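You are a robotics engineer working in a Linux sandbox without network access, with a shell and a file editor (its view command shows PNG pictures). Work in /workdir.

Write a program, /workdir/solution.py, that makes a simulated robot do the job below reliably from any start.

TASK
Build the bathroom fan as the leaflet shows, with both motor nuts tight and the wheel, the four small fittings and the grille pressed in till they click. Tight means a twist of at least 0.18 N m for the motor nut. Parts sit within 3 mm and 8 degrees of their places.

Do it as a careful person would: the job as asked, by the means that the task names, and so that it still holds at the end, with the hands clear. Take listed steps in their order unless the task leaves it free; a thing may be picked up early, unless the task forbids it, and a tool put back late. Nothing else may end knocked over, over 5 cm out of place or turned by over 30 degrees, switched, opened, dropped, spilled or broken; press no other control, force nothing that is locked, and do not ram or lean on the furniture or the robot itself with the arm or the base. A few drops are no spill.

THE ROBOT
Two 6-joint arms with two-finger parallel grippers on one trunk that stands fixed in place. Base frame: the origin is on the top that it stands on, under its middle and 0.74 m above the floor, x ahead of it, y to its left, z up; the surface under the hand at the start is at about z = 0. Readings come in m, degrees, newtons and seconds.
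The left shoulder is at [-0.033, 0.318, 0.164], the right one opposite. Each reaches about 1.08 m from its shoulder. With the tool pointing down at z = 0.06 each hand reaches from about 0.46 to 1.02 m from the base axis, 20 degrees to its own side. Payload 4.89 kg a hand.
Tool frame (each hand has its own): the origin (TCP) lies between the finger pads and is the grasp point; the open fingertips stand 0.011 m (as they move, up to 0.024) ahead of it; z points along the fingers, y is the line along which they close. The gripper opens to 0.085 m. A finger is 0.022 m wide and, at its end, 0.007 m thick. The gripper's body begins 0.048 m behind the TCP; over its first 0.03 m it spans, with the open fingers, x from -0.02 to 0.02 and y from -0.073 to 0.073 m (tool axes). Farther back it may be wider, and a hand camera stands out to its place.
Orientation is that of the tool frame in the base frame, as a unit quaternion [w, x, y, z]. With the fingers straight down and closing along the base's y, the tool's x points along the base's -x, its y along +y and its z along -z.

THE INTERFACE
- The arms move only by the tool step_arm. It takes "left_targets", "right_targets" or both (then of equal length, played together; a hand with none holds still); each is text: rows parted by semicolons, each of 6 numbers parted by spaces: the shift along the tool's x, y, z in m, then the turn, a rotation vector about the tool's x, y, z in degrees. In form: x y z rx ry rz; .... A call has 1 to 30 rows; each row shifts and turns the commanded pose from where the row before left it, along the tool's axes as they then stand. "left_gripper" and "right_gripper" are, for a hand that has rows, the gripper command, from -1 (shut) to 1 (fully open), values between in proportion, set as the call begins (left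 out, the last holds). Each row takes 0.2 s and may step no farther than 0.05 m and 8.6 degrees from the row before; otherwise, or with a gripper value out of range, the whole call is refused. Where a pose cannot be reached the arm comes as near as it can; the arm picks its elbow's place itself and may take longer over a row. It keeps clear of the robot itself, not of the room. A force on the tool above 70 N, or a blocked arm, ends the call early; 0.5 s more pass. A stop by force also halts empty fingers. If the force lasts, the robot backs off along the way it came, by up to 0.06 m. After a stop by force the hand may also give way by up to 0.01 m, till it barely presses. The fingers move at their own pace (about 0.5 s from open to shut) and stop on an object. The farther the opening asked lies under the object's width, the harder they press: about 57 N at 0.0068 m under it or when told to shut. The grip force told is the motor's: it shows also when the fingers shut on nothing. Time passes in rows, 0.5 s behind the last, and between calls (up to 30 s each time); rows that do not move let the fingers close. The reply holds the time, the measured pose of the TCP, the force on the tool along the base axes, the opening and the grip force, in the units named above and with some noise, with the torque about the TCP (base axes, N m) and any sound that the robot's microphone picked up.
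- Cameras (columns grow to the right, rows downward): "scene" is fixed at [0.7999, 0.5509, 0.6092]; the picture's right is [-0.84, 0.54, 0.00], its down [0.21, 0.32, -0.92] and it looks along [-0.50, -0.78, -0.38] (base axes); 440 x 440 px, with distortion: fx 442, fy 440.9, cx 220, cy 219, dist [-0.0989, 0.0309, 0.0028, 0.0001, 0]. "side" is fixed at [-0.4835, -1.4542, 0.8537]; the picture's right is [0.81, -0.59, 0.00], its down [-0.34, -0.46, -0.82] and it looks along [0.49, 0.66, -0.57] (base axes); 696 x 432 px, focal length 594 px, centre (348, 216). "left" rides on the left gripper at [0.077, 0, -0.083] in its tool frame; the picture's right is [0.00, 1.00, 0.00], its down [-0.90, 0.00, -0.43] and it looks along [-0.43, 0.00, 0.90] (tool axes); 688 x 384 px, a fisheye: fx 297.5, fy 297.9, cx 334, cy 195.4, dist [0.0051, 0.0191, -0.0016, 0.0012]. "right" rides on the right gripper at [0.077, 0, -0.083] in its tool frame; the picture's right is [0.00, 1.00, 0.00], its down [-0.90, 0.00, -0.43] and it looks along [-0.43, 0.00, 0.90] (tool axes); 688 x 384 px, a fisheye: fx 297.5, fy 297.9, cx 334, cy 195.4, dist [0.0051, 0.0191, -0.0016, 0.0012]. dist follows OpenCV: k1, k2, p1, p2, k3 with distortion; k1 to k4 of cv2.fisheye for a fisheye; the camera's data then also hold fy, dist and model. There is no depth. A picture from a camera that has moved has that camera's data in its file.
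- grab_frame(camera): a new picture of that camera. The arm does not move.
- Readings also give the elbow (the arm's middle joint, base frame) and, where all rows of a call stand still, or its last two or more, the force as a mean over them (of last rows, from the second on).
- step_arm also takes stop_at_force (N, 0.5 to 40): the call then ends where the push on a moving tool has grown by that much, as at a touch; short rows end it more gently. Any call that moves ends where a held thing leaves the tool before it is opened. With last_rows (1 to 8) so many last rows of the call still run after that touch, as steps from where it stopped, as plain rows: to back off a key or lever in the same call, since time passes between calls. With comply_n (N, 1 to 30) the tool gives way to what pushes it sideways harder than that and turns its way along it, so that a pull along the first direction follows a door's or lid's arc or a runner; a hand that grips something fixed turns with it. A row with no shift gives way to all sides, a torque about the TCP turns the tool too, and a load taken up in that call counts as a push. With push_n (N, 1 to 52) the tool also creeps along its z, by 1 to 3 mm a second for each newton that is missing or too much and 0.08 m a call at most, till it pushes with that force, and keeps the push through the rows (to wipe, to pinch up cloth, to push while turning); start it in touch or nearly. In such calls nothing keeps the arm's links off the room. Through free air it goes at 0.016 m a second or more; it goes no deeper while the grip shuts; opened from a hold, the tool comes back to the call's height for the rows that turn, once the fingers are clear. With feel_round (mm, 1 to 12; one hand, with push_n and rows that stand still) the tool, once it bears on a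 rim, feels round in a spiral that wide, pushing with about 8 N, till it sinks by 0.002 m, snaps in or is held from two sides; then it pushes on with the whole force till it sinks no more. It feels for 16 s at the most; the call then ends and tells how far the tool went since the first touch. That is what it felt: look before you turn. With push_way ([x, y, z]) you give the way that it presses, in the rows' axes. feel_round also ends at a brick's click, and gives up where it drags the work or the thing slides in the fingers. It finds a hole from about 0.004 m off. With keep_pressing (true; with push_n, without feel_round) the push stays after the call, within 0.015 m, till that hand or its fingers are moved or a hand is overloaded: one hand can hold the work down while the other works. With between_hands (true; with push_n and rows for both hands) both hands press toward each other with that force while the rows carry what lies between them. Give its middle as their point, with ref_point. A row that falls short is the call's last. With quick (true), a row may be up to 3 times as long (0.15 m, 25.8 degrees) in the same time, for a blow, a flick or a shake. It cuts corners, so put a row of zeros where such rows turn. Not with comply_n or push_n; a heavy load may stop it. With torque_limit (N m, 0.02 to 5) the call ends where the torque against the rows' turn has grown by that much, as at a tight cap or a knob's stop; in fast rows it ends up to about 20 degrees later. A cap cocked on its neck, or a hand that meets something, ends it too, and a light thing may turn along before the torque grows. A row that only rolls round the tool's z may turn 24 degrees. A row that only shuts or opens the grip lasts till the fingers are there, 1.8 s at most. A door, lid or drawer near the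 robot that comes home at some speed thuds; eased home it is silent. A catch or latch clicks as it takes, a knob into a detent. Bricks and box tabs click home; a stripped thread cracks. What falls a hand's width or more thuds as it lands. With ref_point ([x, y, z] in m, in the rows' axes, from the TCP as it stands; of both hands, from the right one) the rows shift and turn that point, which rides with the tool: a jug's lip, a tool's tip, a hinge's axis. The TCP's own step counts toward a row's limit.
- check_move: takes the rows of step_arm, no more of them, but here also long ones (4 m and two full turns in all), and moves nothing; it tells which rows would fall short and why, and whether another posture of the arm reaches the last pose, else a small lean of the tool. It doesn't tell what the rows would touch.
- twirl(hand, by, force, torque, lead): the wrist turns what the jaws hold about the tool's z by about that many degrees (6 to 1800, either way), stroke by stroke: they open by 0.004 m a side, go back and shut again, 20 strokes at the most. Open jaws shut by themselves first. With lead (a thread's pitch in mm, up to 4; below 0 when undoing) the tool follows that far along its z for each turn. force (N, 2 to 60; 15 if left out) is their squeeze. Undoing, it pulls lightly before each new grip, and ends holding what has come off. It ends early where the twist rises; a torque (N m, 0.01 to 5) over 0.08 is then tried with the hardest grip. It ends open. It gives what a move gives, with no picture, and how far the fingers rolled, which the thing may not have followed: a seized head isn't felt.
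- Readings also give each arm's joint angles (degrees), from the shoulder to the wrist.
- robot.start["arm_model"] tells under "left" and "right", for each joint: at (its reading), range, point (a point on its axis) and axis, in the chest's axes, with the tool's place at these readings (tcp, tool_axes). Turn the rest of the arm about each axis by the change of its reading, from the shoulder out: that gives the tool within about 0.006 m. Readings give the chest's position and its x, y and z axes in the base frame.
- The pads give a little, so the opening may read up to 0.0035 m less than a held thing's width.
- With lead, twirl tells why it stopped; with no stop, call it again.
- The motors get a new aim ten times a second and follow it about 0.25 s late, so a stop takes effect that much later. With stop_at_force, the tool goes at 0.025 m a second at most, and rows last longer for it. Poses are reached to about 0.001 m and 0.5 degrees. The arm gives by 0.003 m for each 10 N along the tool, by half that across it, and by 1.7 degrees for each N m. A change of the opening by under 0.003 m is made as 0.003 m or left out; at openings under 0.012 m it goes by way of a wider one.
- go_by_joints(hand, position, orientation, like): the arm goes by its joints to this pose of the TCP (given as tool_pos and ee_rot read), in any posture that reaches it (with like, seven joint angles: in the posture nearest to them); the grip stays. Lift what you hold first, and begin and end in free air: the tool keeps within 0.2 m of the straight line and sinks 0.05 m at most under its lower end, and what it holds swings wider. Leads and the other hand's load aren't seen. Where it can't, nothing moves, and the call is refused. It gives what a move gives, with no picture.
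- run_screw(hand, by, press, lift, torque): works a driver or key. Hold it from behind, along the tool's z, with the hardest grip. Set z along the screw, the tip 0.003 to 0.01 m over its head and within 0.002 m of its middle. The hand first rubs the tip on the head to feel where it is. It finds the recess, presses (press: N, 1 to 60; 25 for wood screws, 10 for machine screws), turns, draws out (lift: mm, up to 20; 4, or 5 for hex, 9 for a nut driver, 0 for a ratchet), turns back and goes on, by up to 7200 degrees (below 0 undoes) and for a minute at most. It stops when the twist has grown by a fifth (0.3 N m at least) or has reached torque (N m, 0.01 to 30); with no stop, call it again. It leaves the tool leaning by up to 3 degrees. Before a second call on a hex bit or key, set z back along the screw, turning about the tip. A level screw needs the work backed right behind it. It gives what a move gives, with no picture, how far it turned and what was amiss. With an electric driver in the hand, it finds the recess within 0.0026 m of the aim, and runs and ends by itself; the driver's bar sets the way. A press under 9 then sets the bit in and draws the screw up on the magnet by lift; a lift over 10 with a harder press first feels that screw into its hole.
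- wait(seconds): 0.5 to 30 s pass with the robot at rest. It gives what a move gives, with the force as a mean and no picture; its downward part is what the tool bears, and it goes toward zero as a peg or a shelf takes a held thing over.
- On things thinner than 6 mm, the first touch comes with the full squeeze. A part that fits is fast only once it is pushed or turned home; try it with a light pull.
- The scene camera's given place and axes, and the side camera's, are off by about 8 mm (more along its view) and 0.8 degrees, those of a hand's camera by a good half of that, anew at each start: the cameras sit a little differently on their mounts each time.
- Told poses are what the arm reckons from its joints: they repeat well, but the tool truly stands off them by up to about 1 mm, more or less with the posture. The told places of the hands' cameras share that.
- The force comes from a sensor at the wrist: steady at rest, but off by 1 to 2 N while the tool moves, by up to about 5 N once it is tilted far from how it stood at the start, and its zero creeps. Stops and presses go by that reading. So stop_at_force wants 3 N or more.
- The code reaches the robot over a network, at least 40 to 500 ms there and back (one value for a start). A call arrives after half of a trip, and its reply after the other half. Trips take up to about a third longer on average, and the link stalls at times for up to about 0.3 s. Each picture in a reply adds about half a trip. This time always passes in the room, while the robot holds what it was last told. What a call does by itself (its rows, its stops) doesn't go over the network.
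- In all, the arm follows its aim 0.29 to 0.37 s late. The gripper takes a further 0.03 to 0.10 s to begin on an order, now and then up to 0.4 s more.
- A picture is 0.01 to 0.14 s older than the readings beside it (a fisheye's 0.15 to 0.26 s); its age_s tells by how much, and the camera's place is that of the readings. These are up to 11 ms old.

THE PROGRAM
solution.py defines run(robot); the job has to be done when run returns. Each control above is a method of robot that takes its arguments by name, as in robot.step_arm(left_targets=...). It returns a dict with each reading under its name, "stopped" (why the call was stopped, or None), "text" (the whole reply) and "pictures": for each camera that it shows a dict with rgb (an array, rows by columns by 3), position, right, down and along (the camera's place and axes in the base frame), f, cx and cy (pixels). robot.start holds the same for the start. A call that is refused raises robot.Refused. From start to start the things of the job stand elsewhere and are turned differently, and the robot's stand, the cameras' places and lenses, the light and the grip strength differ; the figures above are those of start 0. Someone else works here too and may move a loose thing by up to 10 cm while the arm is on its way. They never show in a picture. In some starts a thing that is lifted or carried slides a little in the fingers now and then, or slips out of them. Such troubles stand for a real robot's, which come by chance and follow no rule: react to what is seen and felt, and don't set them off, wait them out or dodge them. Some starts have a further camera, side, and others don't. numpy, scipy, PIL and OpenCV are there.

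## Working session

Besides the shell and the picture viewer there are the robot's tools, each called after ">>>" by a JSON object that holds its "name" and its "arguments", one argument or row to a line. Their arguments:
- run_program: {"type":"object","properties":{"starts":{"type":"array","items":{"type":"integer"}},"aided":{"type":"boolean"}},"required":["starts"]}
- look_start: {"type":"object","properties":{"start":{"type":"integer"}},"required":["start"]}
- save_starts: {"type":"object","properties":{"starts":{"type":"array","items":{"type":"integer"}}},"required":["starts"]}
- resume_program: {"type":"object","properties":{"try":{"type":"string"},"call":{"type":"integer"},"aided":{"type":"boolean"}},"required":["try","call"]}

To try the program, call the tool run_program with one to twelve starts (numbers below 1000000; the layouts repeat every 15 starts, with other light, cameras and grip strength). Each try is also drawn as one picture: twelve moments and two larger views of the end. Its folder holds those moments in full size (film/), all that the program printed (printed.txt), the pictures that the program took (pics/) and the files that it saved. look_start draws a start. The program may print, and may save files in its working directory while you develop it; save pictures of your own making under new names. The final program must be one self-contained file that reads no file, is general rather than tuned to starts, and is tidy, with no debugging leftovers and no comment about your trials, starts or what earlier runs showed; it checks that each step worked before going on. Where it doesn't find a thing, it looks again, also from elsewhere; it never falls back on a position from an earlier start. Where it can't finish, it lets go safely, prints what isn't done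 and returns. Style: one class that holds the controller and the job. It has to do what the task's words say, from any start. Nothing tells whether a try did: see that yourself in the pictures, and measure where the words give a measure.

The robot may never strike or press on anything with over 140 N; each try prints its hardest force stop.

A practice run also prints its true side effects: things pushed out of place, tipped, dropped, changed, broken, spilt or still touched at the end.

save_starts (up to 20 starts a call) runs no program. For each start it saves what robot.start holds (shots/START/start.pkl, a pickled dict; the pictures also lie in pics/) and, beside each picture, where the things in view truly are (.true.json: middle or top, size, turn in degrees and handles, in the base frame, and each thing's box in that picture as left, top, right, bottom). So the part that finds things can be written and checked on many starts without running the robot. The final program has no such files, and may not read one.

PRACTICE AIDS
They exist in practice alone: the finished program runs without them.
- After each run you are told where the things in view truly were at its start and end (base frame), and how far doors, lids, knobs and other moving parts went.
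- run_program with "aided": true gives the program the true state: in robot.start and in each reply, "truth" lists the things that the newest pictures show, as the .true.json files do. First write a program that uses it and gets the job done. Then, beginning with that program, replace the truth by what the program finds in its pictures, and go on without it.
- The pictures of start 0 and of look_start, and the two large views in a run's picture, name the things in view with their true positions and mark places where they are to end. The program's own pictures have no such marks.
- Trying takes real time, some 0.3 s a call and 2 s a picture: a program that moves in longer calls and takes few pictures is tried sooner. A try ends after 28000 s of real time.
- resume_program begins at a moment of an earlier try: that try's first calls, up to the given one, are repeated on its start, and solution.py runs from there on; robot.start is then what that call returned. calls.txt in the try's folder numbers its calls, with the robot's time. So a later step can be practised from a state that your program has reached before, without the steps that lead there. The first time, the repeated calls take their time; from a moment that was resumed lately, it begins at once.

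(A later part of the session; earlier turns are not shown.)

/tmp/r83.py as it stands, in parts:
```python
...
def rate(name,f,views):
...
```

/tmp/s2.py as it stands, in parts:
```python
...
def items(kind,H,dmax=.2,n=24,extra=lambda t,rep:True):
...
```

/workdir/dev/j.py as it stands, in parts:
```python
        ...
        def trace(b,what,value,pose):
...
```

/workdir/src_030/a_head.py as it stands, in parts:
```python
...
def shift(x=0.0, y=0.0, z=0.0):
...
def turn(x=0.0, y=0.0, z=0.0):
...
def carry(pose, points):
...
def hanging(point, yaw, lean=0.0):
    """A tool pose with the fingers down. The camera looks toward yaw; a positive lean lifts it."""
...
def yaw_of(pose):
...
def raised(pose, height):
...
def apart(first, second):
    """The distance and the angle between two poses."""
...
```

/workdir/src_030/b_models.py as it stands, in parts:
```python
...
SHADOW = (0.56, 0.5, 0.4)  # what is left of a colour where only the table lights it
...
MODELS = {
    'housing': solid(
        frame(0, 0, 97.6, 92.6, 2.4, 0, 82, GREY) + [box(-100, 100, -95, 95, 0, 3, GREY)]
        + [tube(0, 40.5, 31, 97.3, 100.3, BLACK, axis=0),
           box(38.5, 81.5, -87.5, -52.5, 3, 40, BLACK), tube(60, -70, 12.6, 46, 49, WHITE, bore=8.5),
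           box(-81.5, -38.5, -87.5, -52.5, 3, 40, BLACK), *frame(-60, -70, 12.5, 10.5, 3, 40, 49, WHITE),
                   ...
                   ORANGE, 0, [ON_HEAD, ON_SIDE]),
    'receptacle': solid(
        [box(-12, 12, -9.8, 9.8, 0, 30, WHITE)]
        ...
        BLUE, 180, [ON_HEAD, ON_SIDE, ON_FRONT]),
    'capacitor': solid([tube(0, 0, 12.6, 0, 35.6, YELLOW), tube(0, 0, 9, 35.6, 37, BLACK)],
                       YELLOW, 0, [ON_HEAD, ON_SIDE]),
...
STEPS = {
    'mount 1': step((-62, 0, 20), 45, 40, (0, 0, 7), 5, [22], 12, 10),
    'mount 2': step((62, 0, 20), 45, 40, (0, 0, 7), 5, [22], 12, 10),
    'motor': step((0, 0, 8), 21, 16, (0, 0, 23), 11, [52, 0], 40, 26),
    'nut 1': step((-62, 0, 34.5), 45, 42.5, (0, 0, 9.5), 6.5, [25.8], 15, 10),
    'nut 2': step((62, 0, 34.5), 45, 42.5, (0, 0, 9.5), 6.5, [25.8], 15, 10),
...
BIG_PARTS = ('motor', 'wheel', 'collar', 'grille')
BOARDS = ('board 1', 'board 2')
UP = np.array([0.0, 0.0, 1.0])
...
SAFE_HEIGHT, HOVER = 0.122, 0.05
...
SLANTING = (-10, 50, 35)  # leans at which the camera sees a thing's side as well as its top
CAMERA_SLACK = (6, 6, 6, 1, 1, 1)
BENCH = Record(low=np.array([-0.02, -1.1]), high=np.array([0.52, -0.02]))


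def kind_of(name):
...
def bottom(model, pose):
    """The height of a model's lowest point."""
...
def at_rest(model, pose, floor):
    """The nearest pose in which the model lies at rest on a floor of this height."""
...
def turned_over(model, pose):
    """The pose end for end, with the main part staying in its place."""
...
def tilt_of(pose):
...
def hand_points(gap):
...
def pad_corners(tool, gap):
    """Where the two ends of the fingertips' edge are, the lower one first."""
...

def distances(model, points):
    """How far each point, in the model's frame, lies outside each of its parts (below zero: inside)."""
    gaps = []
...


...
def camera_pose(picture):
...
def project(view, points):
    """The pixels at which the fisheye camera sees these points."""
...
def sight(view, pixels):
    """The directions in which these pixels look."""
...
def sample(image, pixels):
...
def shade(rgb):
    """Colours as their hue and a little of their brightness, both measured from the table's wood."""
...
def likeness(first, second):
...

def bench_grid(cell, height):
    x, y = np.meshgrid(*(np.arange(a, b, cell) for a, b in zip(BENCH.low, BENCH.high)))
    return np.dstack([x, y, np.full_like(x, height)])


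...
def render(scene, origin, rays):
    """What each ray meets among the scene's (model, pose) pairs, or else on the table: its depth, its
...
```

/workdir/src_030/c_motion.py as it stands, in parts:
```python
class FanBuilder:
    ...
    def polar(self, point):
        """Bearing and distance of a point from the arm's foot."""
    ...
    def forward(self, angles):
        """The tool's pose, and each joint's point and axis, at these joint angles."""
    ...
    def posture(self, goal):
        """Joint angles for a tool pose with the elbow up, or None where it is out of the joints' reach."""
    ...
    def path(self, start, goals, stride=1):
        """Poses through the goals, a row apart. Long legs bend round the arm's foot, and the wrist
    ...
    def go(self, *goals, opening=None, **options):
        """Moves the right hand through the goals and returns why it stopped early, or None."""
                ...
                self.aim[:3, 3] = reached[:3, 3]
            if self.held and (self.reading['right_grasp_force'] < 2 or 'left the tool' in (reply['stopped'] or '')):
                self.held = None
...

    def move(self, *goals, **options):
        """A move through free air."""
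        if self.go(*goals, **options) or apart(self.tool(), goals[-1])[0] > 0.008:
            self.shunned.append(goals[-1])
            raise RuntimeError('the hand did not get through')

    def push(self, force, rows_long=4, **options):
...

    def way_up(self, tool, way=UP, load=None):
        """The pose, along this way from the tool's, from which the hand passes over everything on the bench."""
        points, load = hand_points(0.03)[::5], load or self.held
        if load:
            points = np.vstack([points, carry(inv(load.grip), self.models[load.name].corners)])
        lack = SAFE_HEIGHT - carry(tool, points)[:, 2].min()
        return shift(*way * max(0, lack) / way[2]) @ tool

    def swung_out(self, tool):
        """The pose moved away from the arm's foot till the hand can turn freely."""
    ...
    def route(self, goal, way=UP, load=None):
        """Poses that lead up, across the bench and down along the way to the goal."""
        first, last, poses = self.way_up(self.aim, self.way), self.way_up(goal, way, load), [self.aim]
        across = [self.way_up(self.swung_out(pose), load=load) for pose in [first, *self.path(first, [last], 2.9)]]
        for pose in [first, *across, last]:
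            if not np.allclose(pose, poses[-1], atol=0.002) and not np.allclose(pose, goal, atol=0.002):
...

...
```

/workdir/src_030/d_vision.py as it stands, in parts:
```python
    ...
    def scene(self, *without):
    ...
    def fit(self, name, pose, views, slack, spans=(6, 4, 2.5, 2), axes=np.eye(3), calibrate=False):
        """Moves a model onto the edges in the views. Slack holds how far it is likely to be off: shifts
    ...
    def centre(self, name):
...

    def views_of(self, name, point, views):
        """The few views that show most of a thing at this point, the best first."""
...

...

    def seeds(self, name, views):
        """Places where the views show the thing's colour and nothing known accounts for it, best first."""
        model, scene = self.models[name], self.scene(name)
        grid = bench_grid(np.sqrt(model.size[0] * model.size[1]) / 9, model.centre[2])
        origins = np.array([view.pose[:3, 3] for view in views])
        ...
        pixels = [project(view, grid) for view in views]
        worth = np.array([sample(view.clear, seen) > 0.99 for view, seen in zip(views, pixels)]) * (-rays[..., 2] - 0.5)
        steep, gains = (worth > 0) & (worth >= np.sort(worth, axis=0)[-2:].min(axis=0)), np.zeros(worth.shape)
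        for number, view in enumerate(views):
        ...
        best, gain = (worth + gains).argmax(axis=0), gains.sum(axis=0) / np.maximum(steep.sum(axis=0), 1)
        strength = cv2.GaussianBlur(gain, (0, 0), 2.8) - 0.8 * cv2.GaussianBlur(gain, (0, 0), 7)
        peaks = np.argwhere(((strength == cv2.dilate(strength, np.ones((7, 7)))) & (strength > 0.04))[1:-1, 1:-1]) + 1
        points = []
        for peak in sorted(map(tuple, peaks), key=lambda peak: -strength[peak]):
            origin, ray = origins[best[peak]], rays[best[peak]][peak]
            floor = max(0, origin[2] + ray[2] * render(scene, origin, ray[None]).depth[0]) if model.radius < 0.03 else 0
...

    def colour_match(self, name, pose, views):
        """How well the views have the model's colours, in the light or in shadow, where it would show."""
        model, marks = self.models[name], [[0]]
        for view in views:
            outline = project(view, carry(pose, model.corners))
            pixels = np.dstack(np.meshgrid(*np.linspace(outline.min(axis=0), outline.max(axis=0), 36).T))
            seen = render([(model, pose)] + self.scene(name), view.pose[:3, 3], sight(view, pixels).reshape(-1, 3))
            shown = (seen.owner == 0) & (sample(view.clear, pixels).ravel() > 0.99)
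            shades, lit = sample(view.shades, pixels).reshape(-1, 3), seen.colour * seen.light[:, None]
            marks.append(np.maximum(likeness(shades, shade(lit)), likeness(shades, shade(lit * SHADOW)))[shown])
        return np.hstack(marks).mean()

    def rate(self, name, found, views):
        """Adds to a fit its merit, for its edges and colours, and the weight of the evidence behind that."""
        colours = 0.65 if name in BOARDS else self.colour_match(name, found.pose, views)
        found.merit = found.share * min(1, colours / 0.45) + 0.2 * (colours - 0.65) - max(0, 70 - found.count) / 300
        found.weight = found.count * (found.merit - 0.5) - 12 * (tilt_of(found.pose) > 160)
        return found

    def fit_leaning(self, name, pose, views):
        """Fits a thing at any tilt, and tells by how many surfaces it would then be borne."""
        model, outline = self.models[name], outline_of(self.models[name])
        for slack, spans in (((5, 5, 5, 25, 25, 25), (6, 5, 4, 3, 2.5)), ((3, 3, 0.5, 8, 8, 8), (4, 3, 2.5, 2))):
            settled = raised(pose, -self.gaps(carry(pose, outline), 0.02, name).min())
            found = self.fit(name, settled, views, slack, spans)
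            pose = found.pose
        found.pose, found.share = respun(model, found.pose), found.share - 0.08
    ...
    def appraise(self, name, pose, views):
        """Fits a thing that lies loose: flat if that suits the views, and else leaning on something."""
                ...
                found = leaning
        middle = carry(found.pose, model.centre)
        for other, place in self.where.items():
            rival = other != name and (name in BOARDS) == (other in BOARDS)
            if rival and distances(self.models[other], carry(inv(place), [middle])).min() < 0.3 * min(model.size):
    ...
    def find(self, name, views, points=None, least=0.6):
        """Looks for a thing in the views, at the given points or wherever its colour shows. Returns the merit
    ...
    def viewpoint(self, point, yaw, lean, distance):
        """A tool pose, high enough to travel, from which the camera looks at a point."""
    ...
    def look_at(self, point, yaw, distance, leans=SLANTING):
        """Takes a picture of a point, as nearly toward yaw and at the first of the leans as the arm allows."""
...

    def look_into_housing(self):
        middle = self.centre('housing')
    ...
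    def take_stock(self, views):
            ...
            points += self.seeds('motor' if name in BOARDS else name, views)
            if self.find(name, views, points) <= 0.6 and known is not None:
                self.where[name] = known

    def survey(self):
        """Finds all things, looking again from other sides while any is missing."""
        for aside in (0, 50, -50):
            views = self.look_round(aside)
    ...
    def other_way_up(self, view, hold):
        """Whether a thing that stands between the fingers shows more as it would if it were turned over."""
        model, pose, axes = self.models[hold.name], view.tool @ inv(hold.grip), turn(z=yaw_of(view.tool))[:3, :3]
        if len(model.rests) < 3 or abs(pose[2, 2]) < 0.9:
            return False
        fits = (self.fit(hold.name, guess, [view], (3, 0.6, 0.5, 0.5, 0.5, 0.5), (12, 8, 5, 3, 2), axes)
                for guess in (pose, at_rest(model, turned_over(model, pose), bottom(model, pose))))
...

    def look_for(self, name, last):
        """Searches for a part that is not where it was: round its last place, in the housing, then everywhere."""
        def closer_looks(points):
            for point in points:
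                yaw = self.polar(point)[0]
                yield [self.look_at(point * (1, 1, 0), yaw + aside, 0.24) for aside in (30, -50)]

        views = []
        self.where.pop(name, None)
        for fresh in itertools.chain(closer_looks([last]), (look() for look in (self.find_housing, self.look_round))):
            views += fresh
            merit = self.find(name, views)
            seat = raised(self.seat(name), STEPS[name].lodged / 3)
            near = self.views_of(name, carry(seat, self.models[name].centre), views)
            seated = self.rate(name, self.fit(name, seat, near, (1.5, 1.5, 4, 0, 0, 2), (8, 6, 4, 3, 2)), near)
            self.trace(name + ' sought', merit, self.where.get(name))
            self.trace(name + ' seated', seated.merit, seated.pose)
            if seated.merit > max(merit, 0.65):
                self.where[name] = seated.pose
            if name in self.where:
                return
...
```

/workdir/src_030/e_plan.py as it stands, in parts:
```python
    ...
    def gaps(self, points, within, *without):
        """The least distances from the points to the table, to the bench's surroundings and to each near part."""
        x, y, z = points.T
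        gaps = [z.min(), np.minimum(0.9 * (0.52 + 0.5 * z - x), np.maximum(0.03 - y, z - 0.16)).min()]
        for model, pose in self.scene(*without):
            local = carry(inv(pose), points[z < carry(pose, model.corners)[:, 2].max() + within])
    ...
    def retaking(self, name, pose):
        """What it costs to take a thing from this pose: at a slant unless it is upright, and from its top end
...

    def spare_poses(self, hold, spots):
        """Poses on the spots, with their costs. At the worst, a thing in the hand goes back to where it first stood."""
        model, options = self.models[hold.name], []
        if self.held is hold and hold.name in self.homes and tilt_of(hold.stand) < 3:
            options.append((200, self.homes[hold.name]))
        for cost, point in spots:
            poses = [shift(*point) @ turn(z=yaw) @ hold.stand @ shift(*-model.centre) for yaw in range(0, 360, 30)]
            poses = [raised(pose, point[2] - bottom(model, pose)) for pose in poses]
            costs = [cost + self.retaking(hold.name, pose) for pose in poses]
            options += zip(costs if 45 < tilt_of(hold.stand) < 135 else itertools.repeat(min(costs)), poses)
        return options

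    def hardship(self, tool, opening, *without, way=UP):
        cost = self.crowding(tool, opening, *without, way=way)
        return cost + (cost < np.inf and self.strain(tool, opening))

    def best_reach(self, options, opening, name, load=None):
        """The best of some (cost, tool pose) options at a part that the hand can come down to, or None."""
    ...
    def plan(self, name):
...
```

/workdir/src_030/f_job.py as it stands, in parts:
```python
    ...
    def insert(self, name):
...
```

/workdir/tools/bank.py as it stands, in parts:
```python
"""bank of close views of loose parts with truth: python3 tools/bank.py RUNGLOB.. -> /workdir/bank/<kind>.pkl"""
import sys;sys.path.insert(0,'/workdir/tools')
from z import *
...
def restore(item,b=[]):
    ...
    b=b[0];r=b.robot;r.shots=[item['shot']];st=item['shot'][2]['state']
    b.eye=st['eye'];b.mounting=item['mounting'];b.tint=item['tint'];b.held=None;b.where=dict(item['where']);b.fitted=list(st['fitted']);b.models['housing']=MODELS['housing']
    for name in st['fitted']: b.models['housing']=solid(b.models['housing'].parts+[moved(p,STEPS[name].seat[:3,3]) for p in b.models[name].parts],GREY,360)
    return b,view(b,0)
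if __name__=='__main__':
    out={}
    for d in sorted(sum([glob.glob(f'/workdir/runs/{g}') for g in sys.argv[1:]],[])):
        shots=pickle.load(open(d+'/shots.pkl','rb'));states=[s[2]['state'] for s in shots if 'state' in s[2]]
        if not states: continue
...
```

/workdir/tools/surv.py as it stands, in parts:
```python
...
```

```bash
cd /workdir && cat dev/base.py; cat > tools/t_flip.py <<'E'
"""in-hand views (just after closing) of standing small parts: kept (truth) against flipped"""
import sys;sys.path.insert(0,'/workdir/tools')
from bank import *
def collect():
    out=[]
    for d in sorted(glob.glob('/workdir/runs/02[3-5]_*')):
        shots=pickle.load(open(d+'/shots.pkl','rb'))
        for n,p,rep in shots:
            st=rep.get('state')
            if not st or st['held'] or rep['right_grasp_force']<3: continue
            tool=camera_pose(p)@inv(st['eye'])
            for t in rep.get('truth',[]):
                k=KIND.get(t['name'])
                if k in('nut','gland','receptacle','sensor','capacitor') and norm(np.subtract(t['centre'],tool[:3,3]))<.035 and t['centre'][2]<.03 and abs(t.get('tilt',0)-90)>80:
                    names=[a for a in st['where'] if kind_of(a)==k and norm(carry(st['where'][a],MODELS[k].centre)-t['centre'])<.01]
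                    if names: out.append(dict(run=d[14:],n=n,shot=(n,p,{**rep,'truth':None}),t=t,mounting=st['mounting'],tint=st['tint'],where=st['where'],name=names[0]))
    pickle.dump(out,open('/workdir/bank/inhand.pkl','wb'))
if not os.path.exists('/workdir/bank/inhand.pkl'): collect()
if __name__=='__main__':
    R={}
    for it in bank('inhand'):
        b,v=restore(it);name=it['name'];m=b.models[name];P=b.where.pop(name)
        if abs(P[2,2])<.9: continue
        if abs(tilt_of(P)-it['t'].get('tilt',0))>90: P=at_rest(m,turned_over(m,P),bottom(m,P))
        axes=turn(z=yaw_of(v.tool))[:3,:3]
        k,f=[b.rate(name,b.fit(name,g,[v],(3,.6,.5,.5,.5,.5),(12,8,5,3,2),axes),[v]) for g in (P,at_rest(m,turned_over(m,P),bottom(m,P)))]
        R.setdefault(kind_of(name),[]).append((it['t'].get('tilt',0),180-tilt_of(v.tool),k.share,f.share,k.merit-f.merit,k.weight-f.weight))
    for kind,r in R.items():
        r=np.array(r);print(kind,len(r),'merit margin pct',np.percentile(r[:,4],[0,5,20,50]).round(2),'weight margin',np.percentile(r[:,5],[0,5,20,50]).round(0))
        print('   ',' '.join('(t%.0f lean%.0f %.2f %.2f dm%.2f dw%.0f)'%tuple(x) for x in r if x[4]<0.02 or x[5]<5 or x[0]>90))
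E
export OMP_NUM_THREADS=1; time python3 tools/t_flip.py
```

```text
import pickle, time, traceback, re
def f3(v, k=1000, n=1): return '[' + ' '.join('%.*f' % (n, x * k) for x in np.ravel(v)) + ']'
def fp(T): return 'None' if T is None else f3(T[:3, 3]) + ' yaw %.1f z%s' % (yaw_of(T), f3(T[:3, 2], 1, 2))
KNOWN = re.compile(r'^(time_s|left_|right_|chest|right joints|left joints|truth|stops so far)')
class Spy:
    def __init__(s, robot):
        s.r = robot; s.start = robot.start; s.Refused = robot.Refused; s.n = 0; s.shots = []; s.last = {k: v for k, v in robot.start.items() if k not in ('pictures', 'truth')}; s.truth = robot.start.get('truth'); s.f = open('log.txt', 'w')
    def log(s, *a): print(*a, file=s.f, flush=True)
    def __getattr__(s, name):
        def f(**kw):
            r = getattr(s.r, name)(**kw); s.n += 1
            if r.get('truth'): s.truth = r['truth']
            if name == 'grab_frame':
                s.shots.append((str(s.n), r['pictures'][kw['camera']], {**s.last, **{k: v for k, v in r.items() if k != 'pictures'}}))
                s.log(s.n, 'pic', kw['camera'], list(r) if len(s.shots) == 1 else ''); return r
            if name == 'check_move':
                s.log(s.n, 'check', r['text'][:150]); return r
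            s.last = {**s.last, **{k: v for k, v in r.items() if k not in ('pictures', 'truth')}}
            h = kw.get('hand') or ('left' if 'left_targets' in kw else 'right')
            o = {k: (round(v, 3) if isinstance(v, float) else v) for k, v in kw.items() if not k.endswith('targets') and k != 'hand'}
            w, x, y, z = r[h + '_ee_rot']; T = shift(*r[h + '_tool_pos']); T[:3, :3] = Rotation.from_quat([x, y, z, w]).as_matrix()
            extra = [l.replace("the force on the tool changed by as much as was asked; the commanded pose now lies on the row\x27s line, as far along as the tool got","TOUCH") for l in r['text'].split('\n') if not KNOWN.match(l)]
            s.log(s.n, 't%.0f' % r['time_s'], h[0].upper(), name if name != 'step_arm' else 'x%d' % (kw[h + '_targets'].count(';') + 1), o or '', fp(T), 'F', f3(r[h + '_ft_force'], 1), 'Tz %.2f' % r[h + '_ft_torque'][2],
                  'g %.1f/%.0f' % (r[h + '_finger_gap'] * 1000, r[h + '_grasp_force']), *extra)
            return r
        return f
    def save(s): pickle.dump(s.shots, open('shots.pkl', 'wb'))
def run(robot):
    spy = Spy(robot)
    try: main(spy)
    except Exception:
        spy.log(traceback.format_exc()); print(traceback.format_exc()[-600:])
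    finally: spy.save()
nut 139 merit margin pct [-0.04  0.11  0.24  0.33] weight margin [-21.  19.  39.  50.]
    (t180 lean50 0.72 0.75 dm-0.03 dw-6) (t180 lean50 0.69 0.76 dm-0.04 dw-21) (t180 lean50 0.80 0.65 dm0.16 dw16) (t0 lean30 1.00 0.99 dm0.01 dw12) (t7 lean30 0.69 0.72 dm-0.03 dw9)
gland 35 merit margin pct [0.28 0.42 0.5  0.55] weight margin [47. 62. 76. 79.]
    
receptacle 35 merit margin pct [-0.11 -0.04  0.01  0.07] weight margin [ 0. 31. 41. 51.]
    (t0 lean0 0.88 0.87 dm0.01 dw42) (t180 lean50 0.59 0.44 dm0.16 dw0) (t0 lean0 0.95 0.95 dm0.01 dw50) (t0 lean0 0.82 0.86 dm-0.04 dw33) (t0 lean0 0.86 0.98 dm-0.11 dw34) (t0 lean0 0.96 0.96 dm0.00 dw51) (t0 lean0 0.89 0.91 dm-0.02 dw41) (t0 lean0 0.94 0.94 dm0.01 dw52) (t0 lean0 0.90 0.89 dm0.02 dw48) (t0 lean0 0.90 0.95 dm-0.05 dw40) (t0 lean0 0.85 0.88 dm-0.03 dw37)
sensor 32 merit margin pct [0.19 0.23 0.26 0.31] weight margin [150. 158. 166. 177.]
    
capacitor 39 merit margin pct [-0.04 -0.02  0.03  0.12] weight margin [41. 45. 50. 58.]
    (t0 lean0 0.92 0.98 dm-0.02 dw48) (t0 lean0 0.90 0.94 dm-0.01 dw45) (t180 lean50 0.77 0.46 dm0.56 dw47) (t0 lean0 0.89 0.95 dm-0.04 dw43) (t0 lean0 0.92 0.95 dm0.01 dw55) (t180 lean50 0.81 0.47 dm0.59 dw47) (t0 lean0 0.91 0.97 dm-0.03 dw41)
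real	0m28.125s
user	0m18.260s
sys	0m2.359s
```

```bash
cd /workdir && cat > /tmp/ed.py <<'E'
import sys;sys.path.insert(0,'/workdir/tools')
from sub import *
# ---- constants
sub('src/b_models.py',"BENCH = Record(low=np.array([-0.02, -1.1]), high=np.array([0.52, -0.02]))\n",
"""BENCH = Record(low=(-0.02, -1.1), high=(0.52, -0.02))  # where things are laid out
TABLE = Record(low=(-0.08, -1.14), high=(0.72, 0.0))  # where a dropped thing may end up
""")
sub('src/b_models.py',"""def bench_grid(cell, height):
    x, y = np.meshgrid(*(np.arange(a, b, cell) for a, b in zip(BENCH.low, BENCH.high)))
""","""def bench_grid(cell, height, area=BENCH):
    x, y = np.meshgrid(*(np.arange(a, b, cell) for a, b in zip(area.low, area.high)))
""")
sub('src/b_models.py',"""def distances(model, points):
""","""def off_leaflet(points):
    \"\"\"How far points lie in front of the leaflet's sloping face, and how far beside it.\"\"\"
    x, y, z = np.moveaxis(points, -1, 0)
    return 0.9 * (0.52 + 0.5 * z - x), abs(y + 0.555) - 0.24


def distances(model, points):
""")
# ---- motion
sub('src/c_motion.py',"""        \"\"\"A move through free air.\"\"\"
        if self.go(*goals, **options) or apart(self.tool(), goals[-1])[0] > 0.008:
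            self.shunned.append(goals[-1])
            raise RuntimeError('the hand did not get through')
""","""        \"\"\"A move through free air. The little by which a long way may miss its goal is made up.\"\"\"
        stopped = self.go(*goals, **options)
        if not stopped and 0.006 < apart(self.tool(), goals[-1])[0] < 0.025:
            self.aim = self.tool()
            stopped = self.go(goals[-1])
        if stopped or apart(self.tool(), goals[-1])[0] > 0.008:
            self.shunned.append(goals[-1])
            raise RuntimeError(f'the hand did not get through: {stopped or "it fell short"}')
""")
sub('src/c_motion.py',"""    def way_up(self, tool, way=UP, load=None):
        \"\"\"The pose, along this way from the tool's, from which the hand passes over everything on the bench.\"\"\"
        points, load = hand_points(0.03)[::5], load or self.held
        if load:
            points = np.vstack([points, carry(inv(load.grip), self.models[load.name].corners)])
        lack = SAFE_HEIGHT - carry(tool, points)[:, 2].min()
        return shift(*way * max(0, lack) / way[2]) @ tool
""","""    def bulk(self, tool, load=None):
        \"\"\"Points on the hand and on its load.\"\"\"
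        points, load = hand_points(0.03)[::5], load or self.held
        if load:
            points = np.vstack([points, carry(inv(load.grip), self.models[load.name].corners)])
        return carry(tool, points)

    def way_up(self, tool, way=UP, load=None):
        \"\"\"The pose, along this way from the tool's, from which the hand passes over everything on the bench.\"\"\"
        lack = SAFE_HEIGHT - self.bulk(tool, load)[:, 2].min()
        return shift(*way * max(0, lack) / way[2]) @ tool

    def drawn_in(self, tool, load):
        \"\"\"The pose moved back till the hand passes in front of the leaflet.\"\"\"
        return shift(x=min(0, off_leaflet(self.bulk(tool, load))[0].min() - 0.035)) @ tool
""")
sub('src/c_motion.py',"""        across = [self.way_up(self.swung_out(pose), load=load) for pose in [first, *self.path(first, [last], 2.9)]]
""","""        across = [self.drawn_in(self.way_up(self.swung_out(pose), load=load), load)
                  for pose in [first, *self.path(first, [last], 2.9)]]
""")
# ---- planning
sub('src/e_plan.py',"""        x, y, z = points.T
        gaps = [z.min(), np.minimum(0.9 * (0.52 + 0.5 * z - x), np.maximum(0.03 - y, z - 0.16)).min()]
""","""        _, y, z = points.T
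        gaps = [z.min(), np.minimum(np.maximum(*off_leaflet(points)), np.maximum(0.03 - y, z - 0.16)).min()]
""")
between('src/e_plan.py',"    def spare_poses(self, hold, spots):","    def hardship(","""    def spare_poses(self, hold, spots):
        \"\"\"Poses on the spots, with their costs, that leave the fingertips clear of them. At the worst, a thing
        in the hand goes back to where it first stood, or to where it has just lain.\"\"\"
        model, options = self.models[hold.name], []
        if self.held is hold and hold.name in self.homes and tilt_of(hold.stand) < 3:
            options.append((200, self.homes[hold.name]))
        if self.held is hold:
            options += [(300 + 20000 * lift, raised(hold.origin, lift)) for lift in (0, 0.003, 0.006)]
        stand = hold.stand @ shift(*-model.centre)
        height = -min(bottom(model, stand), pad_corners(stand @ hold.grip, hold.width)[0, 2] - 0.002)
        for cost, point in spots:
            poses = [shift(*point + height * UP) @ turn(z=yaw) @ stand for yaw in range(0, 360, 30)]
            costs = [cost + self.retaking(hold.name, pose) for pose in poses]
            options += zip(costs if 45 < tilt_of(hold.stand) < 135 else itertools.repeat(min(costs)), poses)
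        return options

""")
# ---- vision
sub('src/d_vision.py',"""    def seeds(self, name, views):""","""    def seeds(self, name, views, area=BENCH):""")
sub('src/d_vision.py',"/ 9, model.centre[2])","/ 9, model.centre[2], area)")
sub('src/d_vision.py',"""        strength = cv2.GaussianBlur(gain, (0, 0), 2.8) - 0.8 * cv2.GaussianBlur(gain, (0, 0), 7)
""","""        strength = cv2.GaussianBlur(gain, (0, 0), 2.8) - 0.8 * cv2.GaussianBlur(gain, (0, 0), 7)
        by_robot = np.minimum(norm(grid[..., :2] - self.arm.foot, axis=2), norm(grid[..., :2], axis=2)) < 0.085
        strength[by_robot | (np.maximum(*off_leaflet(grid)) < -0.005)] *= 0.3
""")
between('src/d_vision.py',"    def colour_match(self, name, pose, views):","    def fit_leaning(","""    def colour_match(self, name, pose, views):
        \"\"\"How well the views have the model's colours where it would show, and in how many spots its
        broad markings show in their own colour rather than in its main one.\"\"\"
        model, matches, markings = self.models[name], [[0]], 0.0
        for view in views:
            outline = project(view, carry(pose, model.corners))
            pixels = np.dstack(np.meshgrid(*np.linspace(outline.min(axis=0), outline.max(axis=0), 36).T))
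            seen = render([(model, pose)] + self.scene(name), view.pose[:3, 3], sight(view, pixels).reshape(-1, 3))
            shown = (seen.owner == 0) & (sample(view.clear, pixels).ravel() > 0.99)
            marked = np.uint8(shown & (seen.colour != model.colour).any(axis=1)).reshape(36, 36)
            shades = sample(view.shades, pixels).reshape(-1, 3)
            own, main = (np.maximum(likeness(shades, shade(lit)), likeness(shades, shade(lit * SHADOW)))
                         for lit in (seen.colour * seen.light[:, None], np.outer(seen.light, model.colour)))
            matches.append(own[shown])
            markings += (own - main) @ cv2.erode(marked, np.ones((3, 3))).ravel()
        return np.hstack(matches).mean(), markings

    def rate(self, name, found, views):
        \"\"\"Adds to a fit its merit, for its edges and colours, and the weight of the evidence behind that.\"\"\"
        colours, markings = (0.65, 0) if name in BOARDS else self.colour_match(name, found.pose, views)
        found.merit = found.share * min(1, colours / 0.45) + 0.2 * (colours - 0.65) - max(0, 70 - found.count) / 300
        found.weight = found.count * (found.merit - 0.5) - 12 * (tilt_of(found.pose) > 160)
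        found.weight += 0.5 * markings * (name in STEPS and name not in BIG_PARTS)
        return found

""")
sub('src/d_vision.py',"""    def look_into_housing(self):""","""    def look_closer(self, point):
        return [self.look_at(point * (1, 1, 0), self.polar(point)[0] + aside, 0.24) for aside in (30, -50)]

    def follow_up(self, name, points):
        \"\"\"Takes a closer look at each of these places till a thing is found at one, and tells whether it was.\"\"\"
        for point in points:
            with contextlib.suppress(RuntimeError):
                views = self.look_closer(point)
                near = [seed for seed in self.seeds(name, views, TABLE) if norm(seed - point) < 0.06]
                if self.find(name, views, near[:2] + [point]) > 0.6:
                    return True
        return False

    def look_into_housing(self):""")
sub('src/d_vision.py',"""            if self.find(name, views, points) <= 0.6 and known is not None:
                self.where[name] = known
""","""            if self.find(name, views, points) <= 0.6 and known is not None:
                self.where[name] = known
        for name in STEPS:
            if name in loose and name not in self.where:
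                self.follow_up(name, self.seeds(name, views)[:2])
""")
sub('src/d_vision.py',"""        if len(model.rests) < 3 or abs(pose[2, 2]) < 0.9:
            return False
""","""        if len(model.rests) < 3 or pose[2, 2] < 0.9 or not hold.direct:
            return False
""")
sub('src/d_vision.py',"Whether a thing that stands between the fingers shows more as it would if it were turned over.","Whether a thing in the fingers that is bound for its seat shows more as it would if it were turned over.")
between('src/d_vision.py',"    def look_for(self, name, last):",None,"""    def look_for(self, name, last):
        \"\"\"Searches for a part that is not where it was: round its last place, in the housing, then everywhere.\"\"\"
        views = []
        self.where.pop(name, None)
        for look in (lambda: self.look_closer(last), self.find_housing, self.look_round):
            views += look()
            points = self.seeds(name, views, TABLE)
            merit = self.find(name, views, points, least=0.7)
            seat = raised(self.seat(name), STEPS[name].lodged / 3)
            near = self.views_of(name, carry(seat, self.models[name].centre), views)
            seated = self.rate(name, self.fit(name, seat, near, (1.5, 1.5, 4, 0, 0, 2), (8, 6, 4, 3, 2)), near)
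            self.trace(name + ' sought', merit, self.where.get(name))
            self.trace(name + ' seated', seated.merit, seated.pose)
            if seated.merit > max(merit, 0.65):
                self.where[name] = seated.pose
            if name in self.where:
                return
        if not self.follow_up(name, points[:4]) and self.find(name, views, points) <= 0.6:
            raise RuntimeError('it is not to be seen')
""")
E
python3 /tmp/ed.py; awk 'length>120' src/*.py; cat tools/t_survey.py tools/t_drop.py; grep -h "above 70\|70 N" runs/02*/log.txt | cut -c1-330 | head -5
```

```text
"""regression of take_stock on stored surveys: python3 tools/t_survey.py RUN..."""
import sys;sys.path.insert(0,'/workdir/tools')
from surv import *
for run in sys.argv[1:]:
    r,b,V=survey_views(run);t0=time.time();T=truths(r,range(9));M={}
    of=b.find
    def find(name,views,points=None,**k):
        M[name]=of(name,views,points,**k);return M[name]
    b.find=find;b.take_stock(V);s=''
    for n in (*BOARDS,*STEPS):
        if n not in b.where: s+=f' [{n} MISSING {M[n]:.2f}]';continue
        c=b.centre(n);tt=[t for t in T if t['kind']==kind_of(n)]
        if not tt: s+=f' [{n} no truth]';continue
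        t=min(tt,key=lambda t:norm(c-t['centre']));e=norm(c-t['centre'])*1000
        bad=e>4 or abs(tilt_of(b.where[n])-t.get('tilt',0))>8
        s+=f' [{n} {M[n]:.2f} e{e:.0f} tilt{tilt_of(b.where[n]):.0f}/{t.get("tilt",0):.0f}]' if bad else f' {n[:3]}{M[n]:.2f}'
    print(run,'%.0fs'%(time.time()-t0),s,flush=True)
"""planner-only drop test: python3 tools/t_drop.py seed count [names]"""
import sys;sys.path.insert(0,'/workdir/tools')
from off import *
import json
rng=np.random.default_rng(int(sys.argv[1]));names=sys.argv[3:] or list(STEPS)
class Rb:
    def __init__(s,n): s.start=pickle.load(open(f'/workdir/shots/{n}/start.pkl','rb'))
    def check_move(s,**k): return {'text':''}
def layout(n):
    b=FanBuilder(Rb(n));T=[]
    for f in glob.glob(f'/workdir/shots/{n}/pics/*.true.json'):
        d=json.load(open(f));d=d['things'] if isinstance(d,dict) else d
        for t in d:
            if t['name'] in KIND and not any(o['name']==t['name'] and norm(np.subtract(o['centre'],t['centre']))<.008 for o in T): T.append(t)
    for t in T:
        k=KIND[t['name']];m=MODELS[k];name=next(n for n in b.models if kind_of(n)==k and n not in b.where)
        b.where[name]=shift(*t['centre'])@turn(z=t['yaw'])@turn(x=t.get('tilt',0))@shift(*-m.centre)
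    b.where['housing']=b.where['housing']@shift(-.0000)
    if 'board 2' not in b.where: b.where['board 2']=shift(.35,-.3)@turn(z=-90)
    b.aim=hanging((.33,-.7,.2),0);b.reading['right_joint angles']=np.insert(b.posture(b.aim),2,0)
    return b
for trial in range(int(sys.argv[2])):
    n=int(rng.integers(15));name=names[trial%len(names)];b=layout(n);m=b.models[name]
    if any(k not in b.where for k in STEPS): continue
    for k in STEPS:
        if k==name: break
        b.join(k)
    a,z=b.centre(name),b.seat(name)[:3,3];b.where.pop(name);out=wireframe(m,m.centre,.003)[0]
    for _ in range(200):
        p=a+rng.random()*(z-a)+rng.normal(0,.025,3);k=int(rng.integers(len(m.rests)));p[2]=.07 if norm((p-b.where['housing'][:3,3])[:2])<.08 and rng.random()<.3 else .02
        P=at_rest(m,shift(*p)@turn(z=rng.random()*360)@m.rests[k]@shift(*-m.centre),b.floor_under(name,p))
        if b.gaps(carry(P,out),.02).min()>-.0003 and p[0]<.5: break
    else: continue
    b.where[name]=P;loc=carry(inv(b.where['housing']),p);inside=abs(loc[0])<.1 and abs(loc[1])<.095;seq=[];t0=time.time()
    try:
        for _ in range(5):
            h=b.plan(name);seq.append('%.0f/w%.0f/l%.0f'%(tilt_of(b.where[name]),h.width*1000,180-tilt_of(h.tool)))
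            if h.direct: break
            b.held=h;del b.where[name];Q=b.placing(h,b.spare_poses(h,b.spare_spots(name,h.tool[:3,3]*(1,1,0))));b.held=None
            if Q is None: raise RuntimeError('no room to set down')
            b.where[name]=respun(m,Q)
        else: raise RuntimeError('loop')
        res='ok'
    except RuntimeError as e: res='FAIL '+str(e)
    print(res,'|',name,'L%d'%n,'IN' if inside else 'out',f3(loc[:2],1000,0),'z%.0f'%(1000*bottom(m,P)),'tilt %.0f'%tilt_of(P),'r%.2f'%b.polar(p)[1],seq,'%.0fs'%(time.time()-t0),flush=True)
```

```bash
cd /workdir && export OMP_NUM_THREADS=1; cat > /tmp/r87d.py <<'E'
import sys;sys.path.insert(0,'/workdir/tools')
from replay import *
def seq(b,ns,start):
    V=[];b.where['capacitor']=shift(*start)
    for n,g in ns:
        V.append(b.v(n,g));p=b.centre('capacitor');m=b.find('capacitor',V,[p],least=.5);P=b.where['capacitor'];near=b.views_of('capacitor',p,V)
        print(n,round(m,2),desc(b,'capacitor'),'margin %.0f'%(b.appraise('capacitor',P,near).weight-b.appraise('capacitor',turned_over(MODELS['capacitor'],P),near).weight))
b=upto(surveyed('030_start87'),'capacitor');seq(b,((801,.037),(805,.085),(810,.037),(815,.037)),(.355,-.993,0))
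b=upto(surveyed('030_start90'),'capacitor');seq(b,((526,.037),(530,.085),(534,.037),(539,.037)),(.125,-.925,-.006))
b=upto(surveyed('030_start83'),'collar');V=[b.v(567),b.v(570)];pts=b.seeds('collar',V,TABLE);print([f3(p,1,2) for p in pts]);print(b.find('collar',V,pts,.7),desc(b,'collar'))
V+=[b.v(n) for n in (573,577,580,583)];pts=b.seeds('collar',V,TABLE);print([f3(p,1,2) for p in pts[:7]]);print(b.find('collar',V,pts,.7),desc(b,'collar'))
V+=[b.v(n) for n in (605,608,611,614,617)];pts=b.seeds('collar',V,TABLE);print([f3(p,1,2) for p in pts[:7]]);print(b.find('collar',V,pts,.7),desc(b,'collar'))
h=b.plan('collar');print(h.width,h.direct,tilt_of(h.stand),fp(h.tool) if 'fp' in dir() else f3(h.tool[:3,3]),tilt_of(h.tool))
E
python3 /tmp/r87d.py > /tmp/o1.txt 2>&1 &
python3 tools/t_survey.py 025_start42 025_start43 025_start44 025_start45 025_start46 025_start47 025_start48 025_start49; wait; cat /tmp/o1.txt
```

```text
025_start42 22s  boa0.93 boa0.90 mou0.88 mou1.00 mot0.87 nut0.96 nut0.82 whe0.88 gla0.92 rec0.94 sen0.94 cap0.87 col0.88 gri1.02
025_start43 40s  boa0.98 boa0.84 mou0.97 mou0.90 mot0.86 nut0.83 nut0.87 whe0.86 gla0.91 rec0.96 sen0.96 cap0.93 col0.74 gri1.00
025_start44 46s  boa0.96 boa0.88 mou0.81 mou0.84 mot0.86 nut0.81 nut0.72 whe0.84 gla0.81 rec0.92 sen0.75 cap0.91 col0.76 gri0.96
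025_start45 20s  boa0.93 boa0.90 mou0.99 mou0.97 mot0.85 nut0.82 nut0.95 whe0.88 gla0.90 rec0.94 sen0.81 cap0.77 col0.86 gri0.99
025_start46 19s  boa0.96 boa0.93 mou1.00 mou1.00 mot0.85 nut0.94 nut0.95 whe0.91 gla0.94 rec1.00 sen0.95 cap0.92 col0.91 gri1.02
025_start47 20s  boa0.92 boa0.92 mou0.97 mou0.99 mot0.85 nut0.94 nut0.96 whe0.92 gla0.91 rec0.99 sen0.94 cap0.88 col0.95 gri1.03
025_start48 22s  boa0.89 boa0.89 mou1.02 mou1.00 mot0.78 nut0.89 nut0.84 whe0.89 gla0.91 rec0.96 [sensor 0.83 e5 tilt90/90] cap0.97 col0.89 gri0.99
025_start49 24s  boa0.88 boa0.88 mou1.01 mou0.95 mot0.90 nut0.95 nut0.90 whe0.91 gla0.95 rec0.99 sen0.92 cap0.97 col0.85 gri1.01
801 0.92 [0.356 -0.994 0.019] tilt 90 zaxis 68 yaw 158 margin 7
805 0.75 [0.356 -0.995 0.019] tilt 90 zaxis -112 yaw -22 margin 28
810 0.75 [0.356 -0.994 0.019] tilt 90 zaxis 68 yaw 158 margin -1
815 0.71 [0.356 -0.995 0.019] tilt 90 zaxis -112 yaw -22 margin 59
526 0.96 [0.127 -0.954 0.013] tilt 90 zaxis 90 yaw -180 margin 19
530 0.87 [0.127 -0.952 0.013] tilt 90 zaxis 90 yaw -180 margin 13
534 0.85 [0.127 -0.954 0.013] tilt 90 zaxis -90 yaw 0 margin 109
539 0.79 [0.127 -0.954 0.013] tilt 90 zaxis -90 yaw 0 margin 114
['[0.56 -0.96 0.04]', '[0.50 -0.80 0.04]', '[0.71 -1.08 0.04]', '[0.63 -0.99 0.04]']
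0.9124696438148039 [0.645 -0.971 0.021] tilt 90 zaxis -90 yaw 90
['[0.53 -0.40 0.04]', '[0.55 -0.53 0.04]', '[0.54 -0.69 0.04]', '[0.18 -0.31 0.04]', '[0.56 -0.96 0.04]', '[-0.04 -0.75 0.04]', '[0.34 -0.39 0.04]']
0.8388838305687448 [0.572 -0.666 0.021] tilt 90 zaxis 79 yaw 79
['[0.55 -0.53 0.04]', '[0.53 -0.40 0.04]', '[0.62 -0.96 0.04]', '[0.06 -0.06 0.04]', '[0.55 -0.68 0.04]', '[-0.01 -0.26 0.04]', '[0.63 -0.31 0.04]']
0.9166331779120075 [0.644 -0.971 0.021] tilt 90 zaxis -90 yaw 90
0.068 False 0.0 [644.1 -971.1 35.3] 149.99999999999997
```

```bash
cd /workdir && export OMP_NUM_THREADS=1; cat > /tmp/ed.py <<'E'
import sys;sys.path.insert(0,'/workdir/tools')
from sub import *
sub('src/d_vision.py',"        strength[by_robot | (np.maximum(*off_leaflet(grid)) < -0.005)] *= 0.3\n","")
sub('src/d_vision.py',"""        by_robot = np.minimum(norm(grid[..., :2] - self.arm.foot, axis=2), norm(grid[..., :2], axis=2)) < 0.085
""","")
sub('src/d_vision.py',"""        worth = np.array([sample(view.clear, seen) > 0.99 for view, seen in zip(views, pixels)]) * (-rays[..., 2] - 0.5)
""","""        shown = np.array([sample(view.clear, seen) > 0.99 for view, seen in zip(views, pixels)]) & self.open_table(grid)
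        worth = shown * (-rays[..., 2] - 0.5)
""")
sub('src/d_vision.py',"""    def views_of(self, name, point, views):""","""    def open_table(self, points):
        \"\"\"Whether points lie off the leaflet, the arm's foot and the trunk.\"\"\"
        off_robot = np.minimum(norm(points[..., :2] - self.arm.foot, axis=-1), norm(points[..., :2], axis=-1))
        return (off_robot > 0.085) & (np.maximum(*off_leaflet(points)) > 0)

    def views_of(self, name, point, views):""")
sub('src/d_vision.py',"""        middle = carry(found.pose, model.centre)
        for other, place""","""        middle = carry(found.pose, model.centre)
        found.share *= self.open_table(middle)
        for other, place""")
sub('src/d_vision.py',"found.weight += 0.5 * markings *","found.weight += markings *")
E
python3 /tmp/ed.py; awk 'length>120' src/*.py; python3 /tmp/r87d.py > /tmp/o1.txt 2>&1 &
python3 tools/t_survey.py 025_start50 025_start51 025_start52 025_start54 024_start30 024_start31 024_start38; wait; cat /tmp/o1.txt
```

```text
025_start50 20s  boa0.95 boa0.93 mou1.04 mou0.99 mot0.87 nut0.93 nut0.86 whe0.89 gla0.89 rec0.96 sen0.86 cap0.90 col0.93 gri1.01
025_start51 21s  boa0.94 boa0.92 mou1.03 mou1.00 mot0.83 nut0.97 nut0.90 whe0.92 gla0.88 rec0.97 sen0.93 cap0.89 col0.89 gri1.00
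025_start52 23s  boa0.95 boa0.95 mou1.01 mou1.00 mot0.88 nut0.99 nut0.87 whe0.91 gla0.93 rec0.96 sen0.95 cap0.96 col0.89 gri1.00
025_start54 20s  boa0.92 boa0.94 mou1.01 mou1.01 mot0.85 nut0.95 nut0.90 whe0.89 gla0.97 rec1.00 sen0.91 cap0.92 col0.83 gri1.01
024_start30 20s  boa0.89 boa0.94 mou1.03 mou0.97 mot0.83 nut0.95 nut0.84 whe0.86 gla0.88 rec0.99 sen0.81 cap0.83 col0.86 gri1.00
024_start31 22s  boa0.93 boa0.89 mou1.02 mou0.99 mot0.84 nut0.86 nut0.86 whe0.85 gla0.93 rec0.97 sen0.85 cap0.96 col0.92 gri1.02
024_start38 22s  boa0.93 boa0.90 mou1.01 mou1.02 mot0.88 nut0.90 nut0.88 whe0.92 gla0.90 rec0.97 sen0.87 cap0.91 col0.94 gri1.01
801 0.92 [0.356 -0.994 0.019] tilt 90 zaxis 68 yaw 158 margin 8
805 0.75 [0.356 -0.995 0.019] tilt 90 zaxis -112 yaw -22 margin 41
810 0.75 [0.356 -0.995 0.019] tilt 90 zaxis -112 yaw -22 margin 17
815 0.72 [0.356 -0.995 0.019] tilt 90 zaxis -112 yaw -22 margin 124
526 0.96 [0.127 -0.954 0.013] tilt 90 zaxis 90 yaw -180 margin 19
530 0.83 [0.127 -0.954 0.013] tilt 90 zaxis -90 yaw 0 margin 1
534 0.86 [0.127 -0.954 0.013] tilt 90 zaxis -90 yaw 0 margin 196
539 0.79 [0.127 -0.954 0.013] tilt 90 zaxis -90 yaw 0 margin 189
['[0.56 -0.96 0.04]', '[0.50 -0.80 0.04]', '[0.71 -1.08 0.04]', '[0.63 -0.99 0.04]']
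0.9124696438148039 [0.645 -0.971 0.021] tilt 90 zaxis -90 yaw 90
['[0.52 -0.41 0.04]', '[0.52 -0.53 0.04]', '[0.52 -0.68 0.04]', '[0.17 -0.32 0.04]', '[0.56 -0.96 0.04]', '[-0.04 -0.75 0.04]', '[0.34 -0.39 0.04]']
0.40075096250643816 none
['[0.52 -0.41 0.04]', '[0.52 -0.53 0.04]', '[0.62 -0.96 0.04]', '[0.53 -0.67 0.04]', '[-0.01 -0.26 0.04]', '[0.07 -0.07 0.04]', '[-0.05 -1.07 0.04]']
0.9166331779120075 [0.644 -0.971 0.021] tilt 90 zaxis -90 yaw 90
0.068 False 0.0 [644.1 -971.1 35.3] 149.99999999999997
```

```bash
cd /workdir && export OMP_NUM_THREADS=1; cat > /tmp/ed.py <<'E'
import sys;sys.path.insert(0,'/workdir/tools')
from sub import *
sub('src/d_vision.py',"""        shown = np.array([sample(view.clear, seen) > 0.99 for view, seen in zip(views, pixels)]) & self.open_table(grid)
        worth = shown * (-rays[..., 2] - 0.5)
""","""        worth = np.array([sample(view.clear, seen) > 0.99 for view, seen in zip(views, pixels)]) * (-rays[..., 2] - 0.5)
""")
sub('src/d_vision.py',"""        peaks = np.argwhere(((strength == cv2.dilate(strength, np.ones((7, 7)))) & (strength > 0.04))[1:-1, 1:-1]) + 1
        points = []
        for peak in sorted(map(tuple, peaks), key=lambda peak: -strength[peak]):
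""","""        peaks = (strength == cv2.dilate(strength, np.ones((7, 7)))) & (strength > 0.04) & self.open_table(grid)
        points = []
        for peak in sorted(map(tuple, np.argwhere(peaks[1:-1, 1:-1]) + 1), key=lambda peak: -strength[peak]):
""")
between('src/d_vision.py',"    def open_table(self, points):","    def views_of(","""    def open_table(self, points):
        \"\"\"Whether the table under these points is free of the leaflet, the arm's foot and the trunk.\"\"\"
        off_robot = np.minimum(norm(points[..., :2] - self.arm.foot, axis=-1), norm(points[..., :2], axis=-1))
        return (off_robot > 0.085) & (np.maximum(*off_leaflet(points * (1, 1, 0))) > 0)

""")
E
python3 /tmp/ed.py; awk 'length>120' src/*.py; python3 /tmp/r87d.py > /tmp/o1.txt 2>&1 &
cat > tools/t_route.py <<'E'
"""least clearance from the leaflet on routes between random poses (old and new source by env SRC)"""
import sys;sys.path.insert(0,'/workdir/tools')
from replay import *
b=replayer('030_start83');rng=np.random.default_rng(1);W=[]
def pose():
    while True:
        p=np.array([rng.uniform(.05,.68 if 'SRC' not in os.environ else .5),rng.uniform(-1.08,-.1),0]);T=hanging(p+[0,0,.07],rng.uniform(0,360),rng.choice([0,0,-40,40,20])) if rng.random()<.5 else b.viewpoint(p,rng.uniform(0,360),rng.choice(SLANTING),.24)
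        if b.hardship(T,.085)<50: return T
for k in range(250):
    b.aim=pose();b.reading['right_joint angles']=np.insert(b.posture(b.aim),2,0);G=pose();w=1
    for T in b.path(b.aim,b.route(G)):
        a=b.posture(T);x,y,z=carry(T,hand_points(.085)[::5]).T;w=min(w,np.maximum(np.maximum(.9*(.53+.5*z-x),abs(y+.555)-.215),z-.265).min())
        if a is not None: x,y,z=b.forward(a)[1][3:].T;w=min(w,np.maximum(np.maximum(.9*(.53+.5*z-x),abs(y+.555)-.215),z-.265).min()-.06)
    W.append(w)
    if w<.005: print(f3(b.aim[:3,3],1,2),f3(G[:3,3],1,2),round(w,3))
print(np.percentile(W,[0,1,5,50]).round(3))
E
SRC=src_030 python3 tools/t_route.py | tail -12; python3 tools/t_route.py | tail -12; wait; tail -7 /tmp/o1.txt
```

```text
[0.17 -0.10 0.15] [0.40 -0.96 0.07] -0.043
[0.47 -0.07 0.15] [0.31 -0.76 0.15] -0.011
[0.35 -1.04 0.07] [0.44 -0.18 0.15] -0.037
[-0.02 -0.14 0.15] [0.21 -1.06 0.15] -0.061
[0.41 -1.06 0.07] [0.43 -0.23 0.15] -0.055
[0.48 -1.00 0.07] [0.22 -0.11 0.15] -0.089
[0.06 -0.97 0.15] [0.46 -0.16 0.15] -0.01
[0.06 -1.03 0.07] [0.47 -0.13 0.07] -0.048
[0.45 -0.29 0.15] [0.45 -0.98 0.07] -0.065
[0.47 -0.25 0.07] [0.36 -0.97 0.15] -0.031
[0.31 -1.03 0.15] [0.18 -0.16 0.15] -0.017
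[-0.089 -0.058 -0.004  0.113]
[0.009 0.011 0.017 0.087]
['[0.56 -0.96 0.04]', '[0.50 -0.80 0.04]', '[0.71 -1.08 0.04]', '[0.63 -0.99 0.04]']
0.9124696438148039 [0.645 -0.971 0.021] tilt 90 zaxis -90 yaw 90
['[0.18 -0.31 0.04]', '[0.56 -0.96 0.04]', '[-0.04 -0.75 0.04]', '[0.34 -0.39 0.04]', '[0.24 -0.73 0.04]', '[0.71 -1.08 0.04]', '[0.23 -0.55 0.04]']
0.6089502569827391 none
['[0.62 -0.96 0.04]', '[-0.01 -0.26 0.04]', '[-0.05 -1.07 0.04]', '[-0.05 -1.03 0.04]', '[0.38 -0.25 0.04]', '[0.23 -0.71 0.04]', '[0.40 -0.71 0.04]']
0.9166331779120075 [0.644 -0.971 0.021] tilt 90 zaxis -90 yaw 90
0.068 False 0.0 [644.1 -971.1 35.3] 149.99999999999997
```

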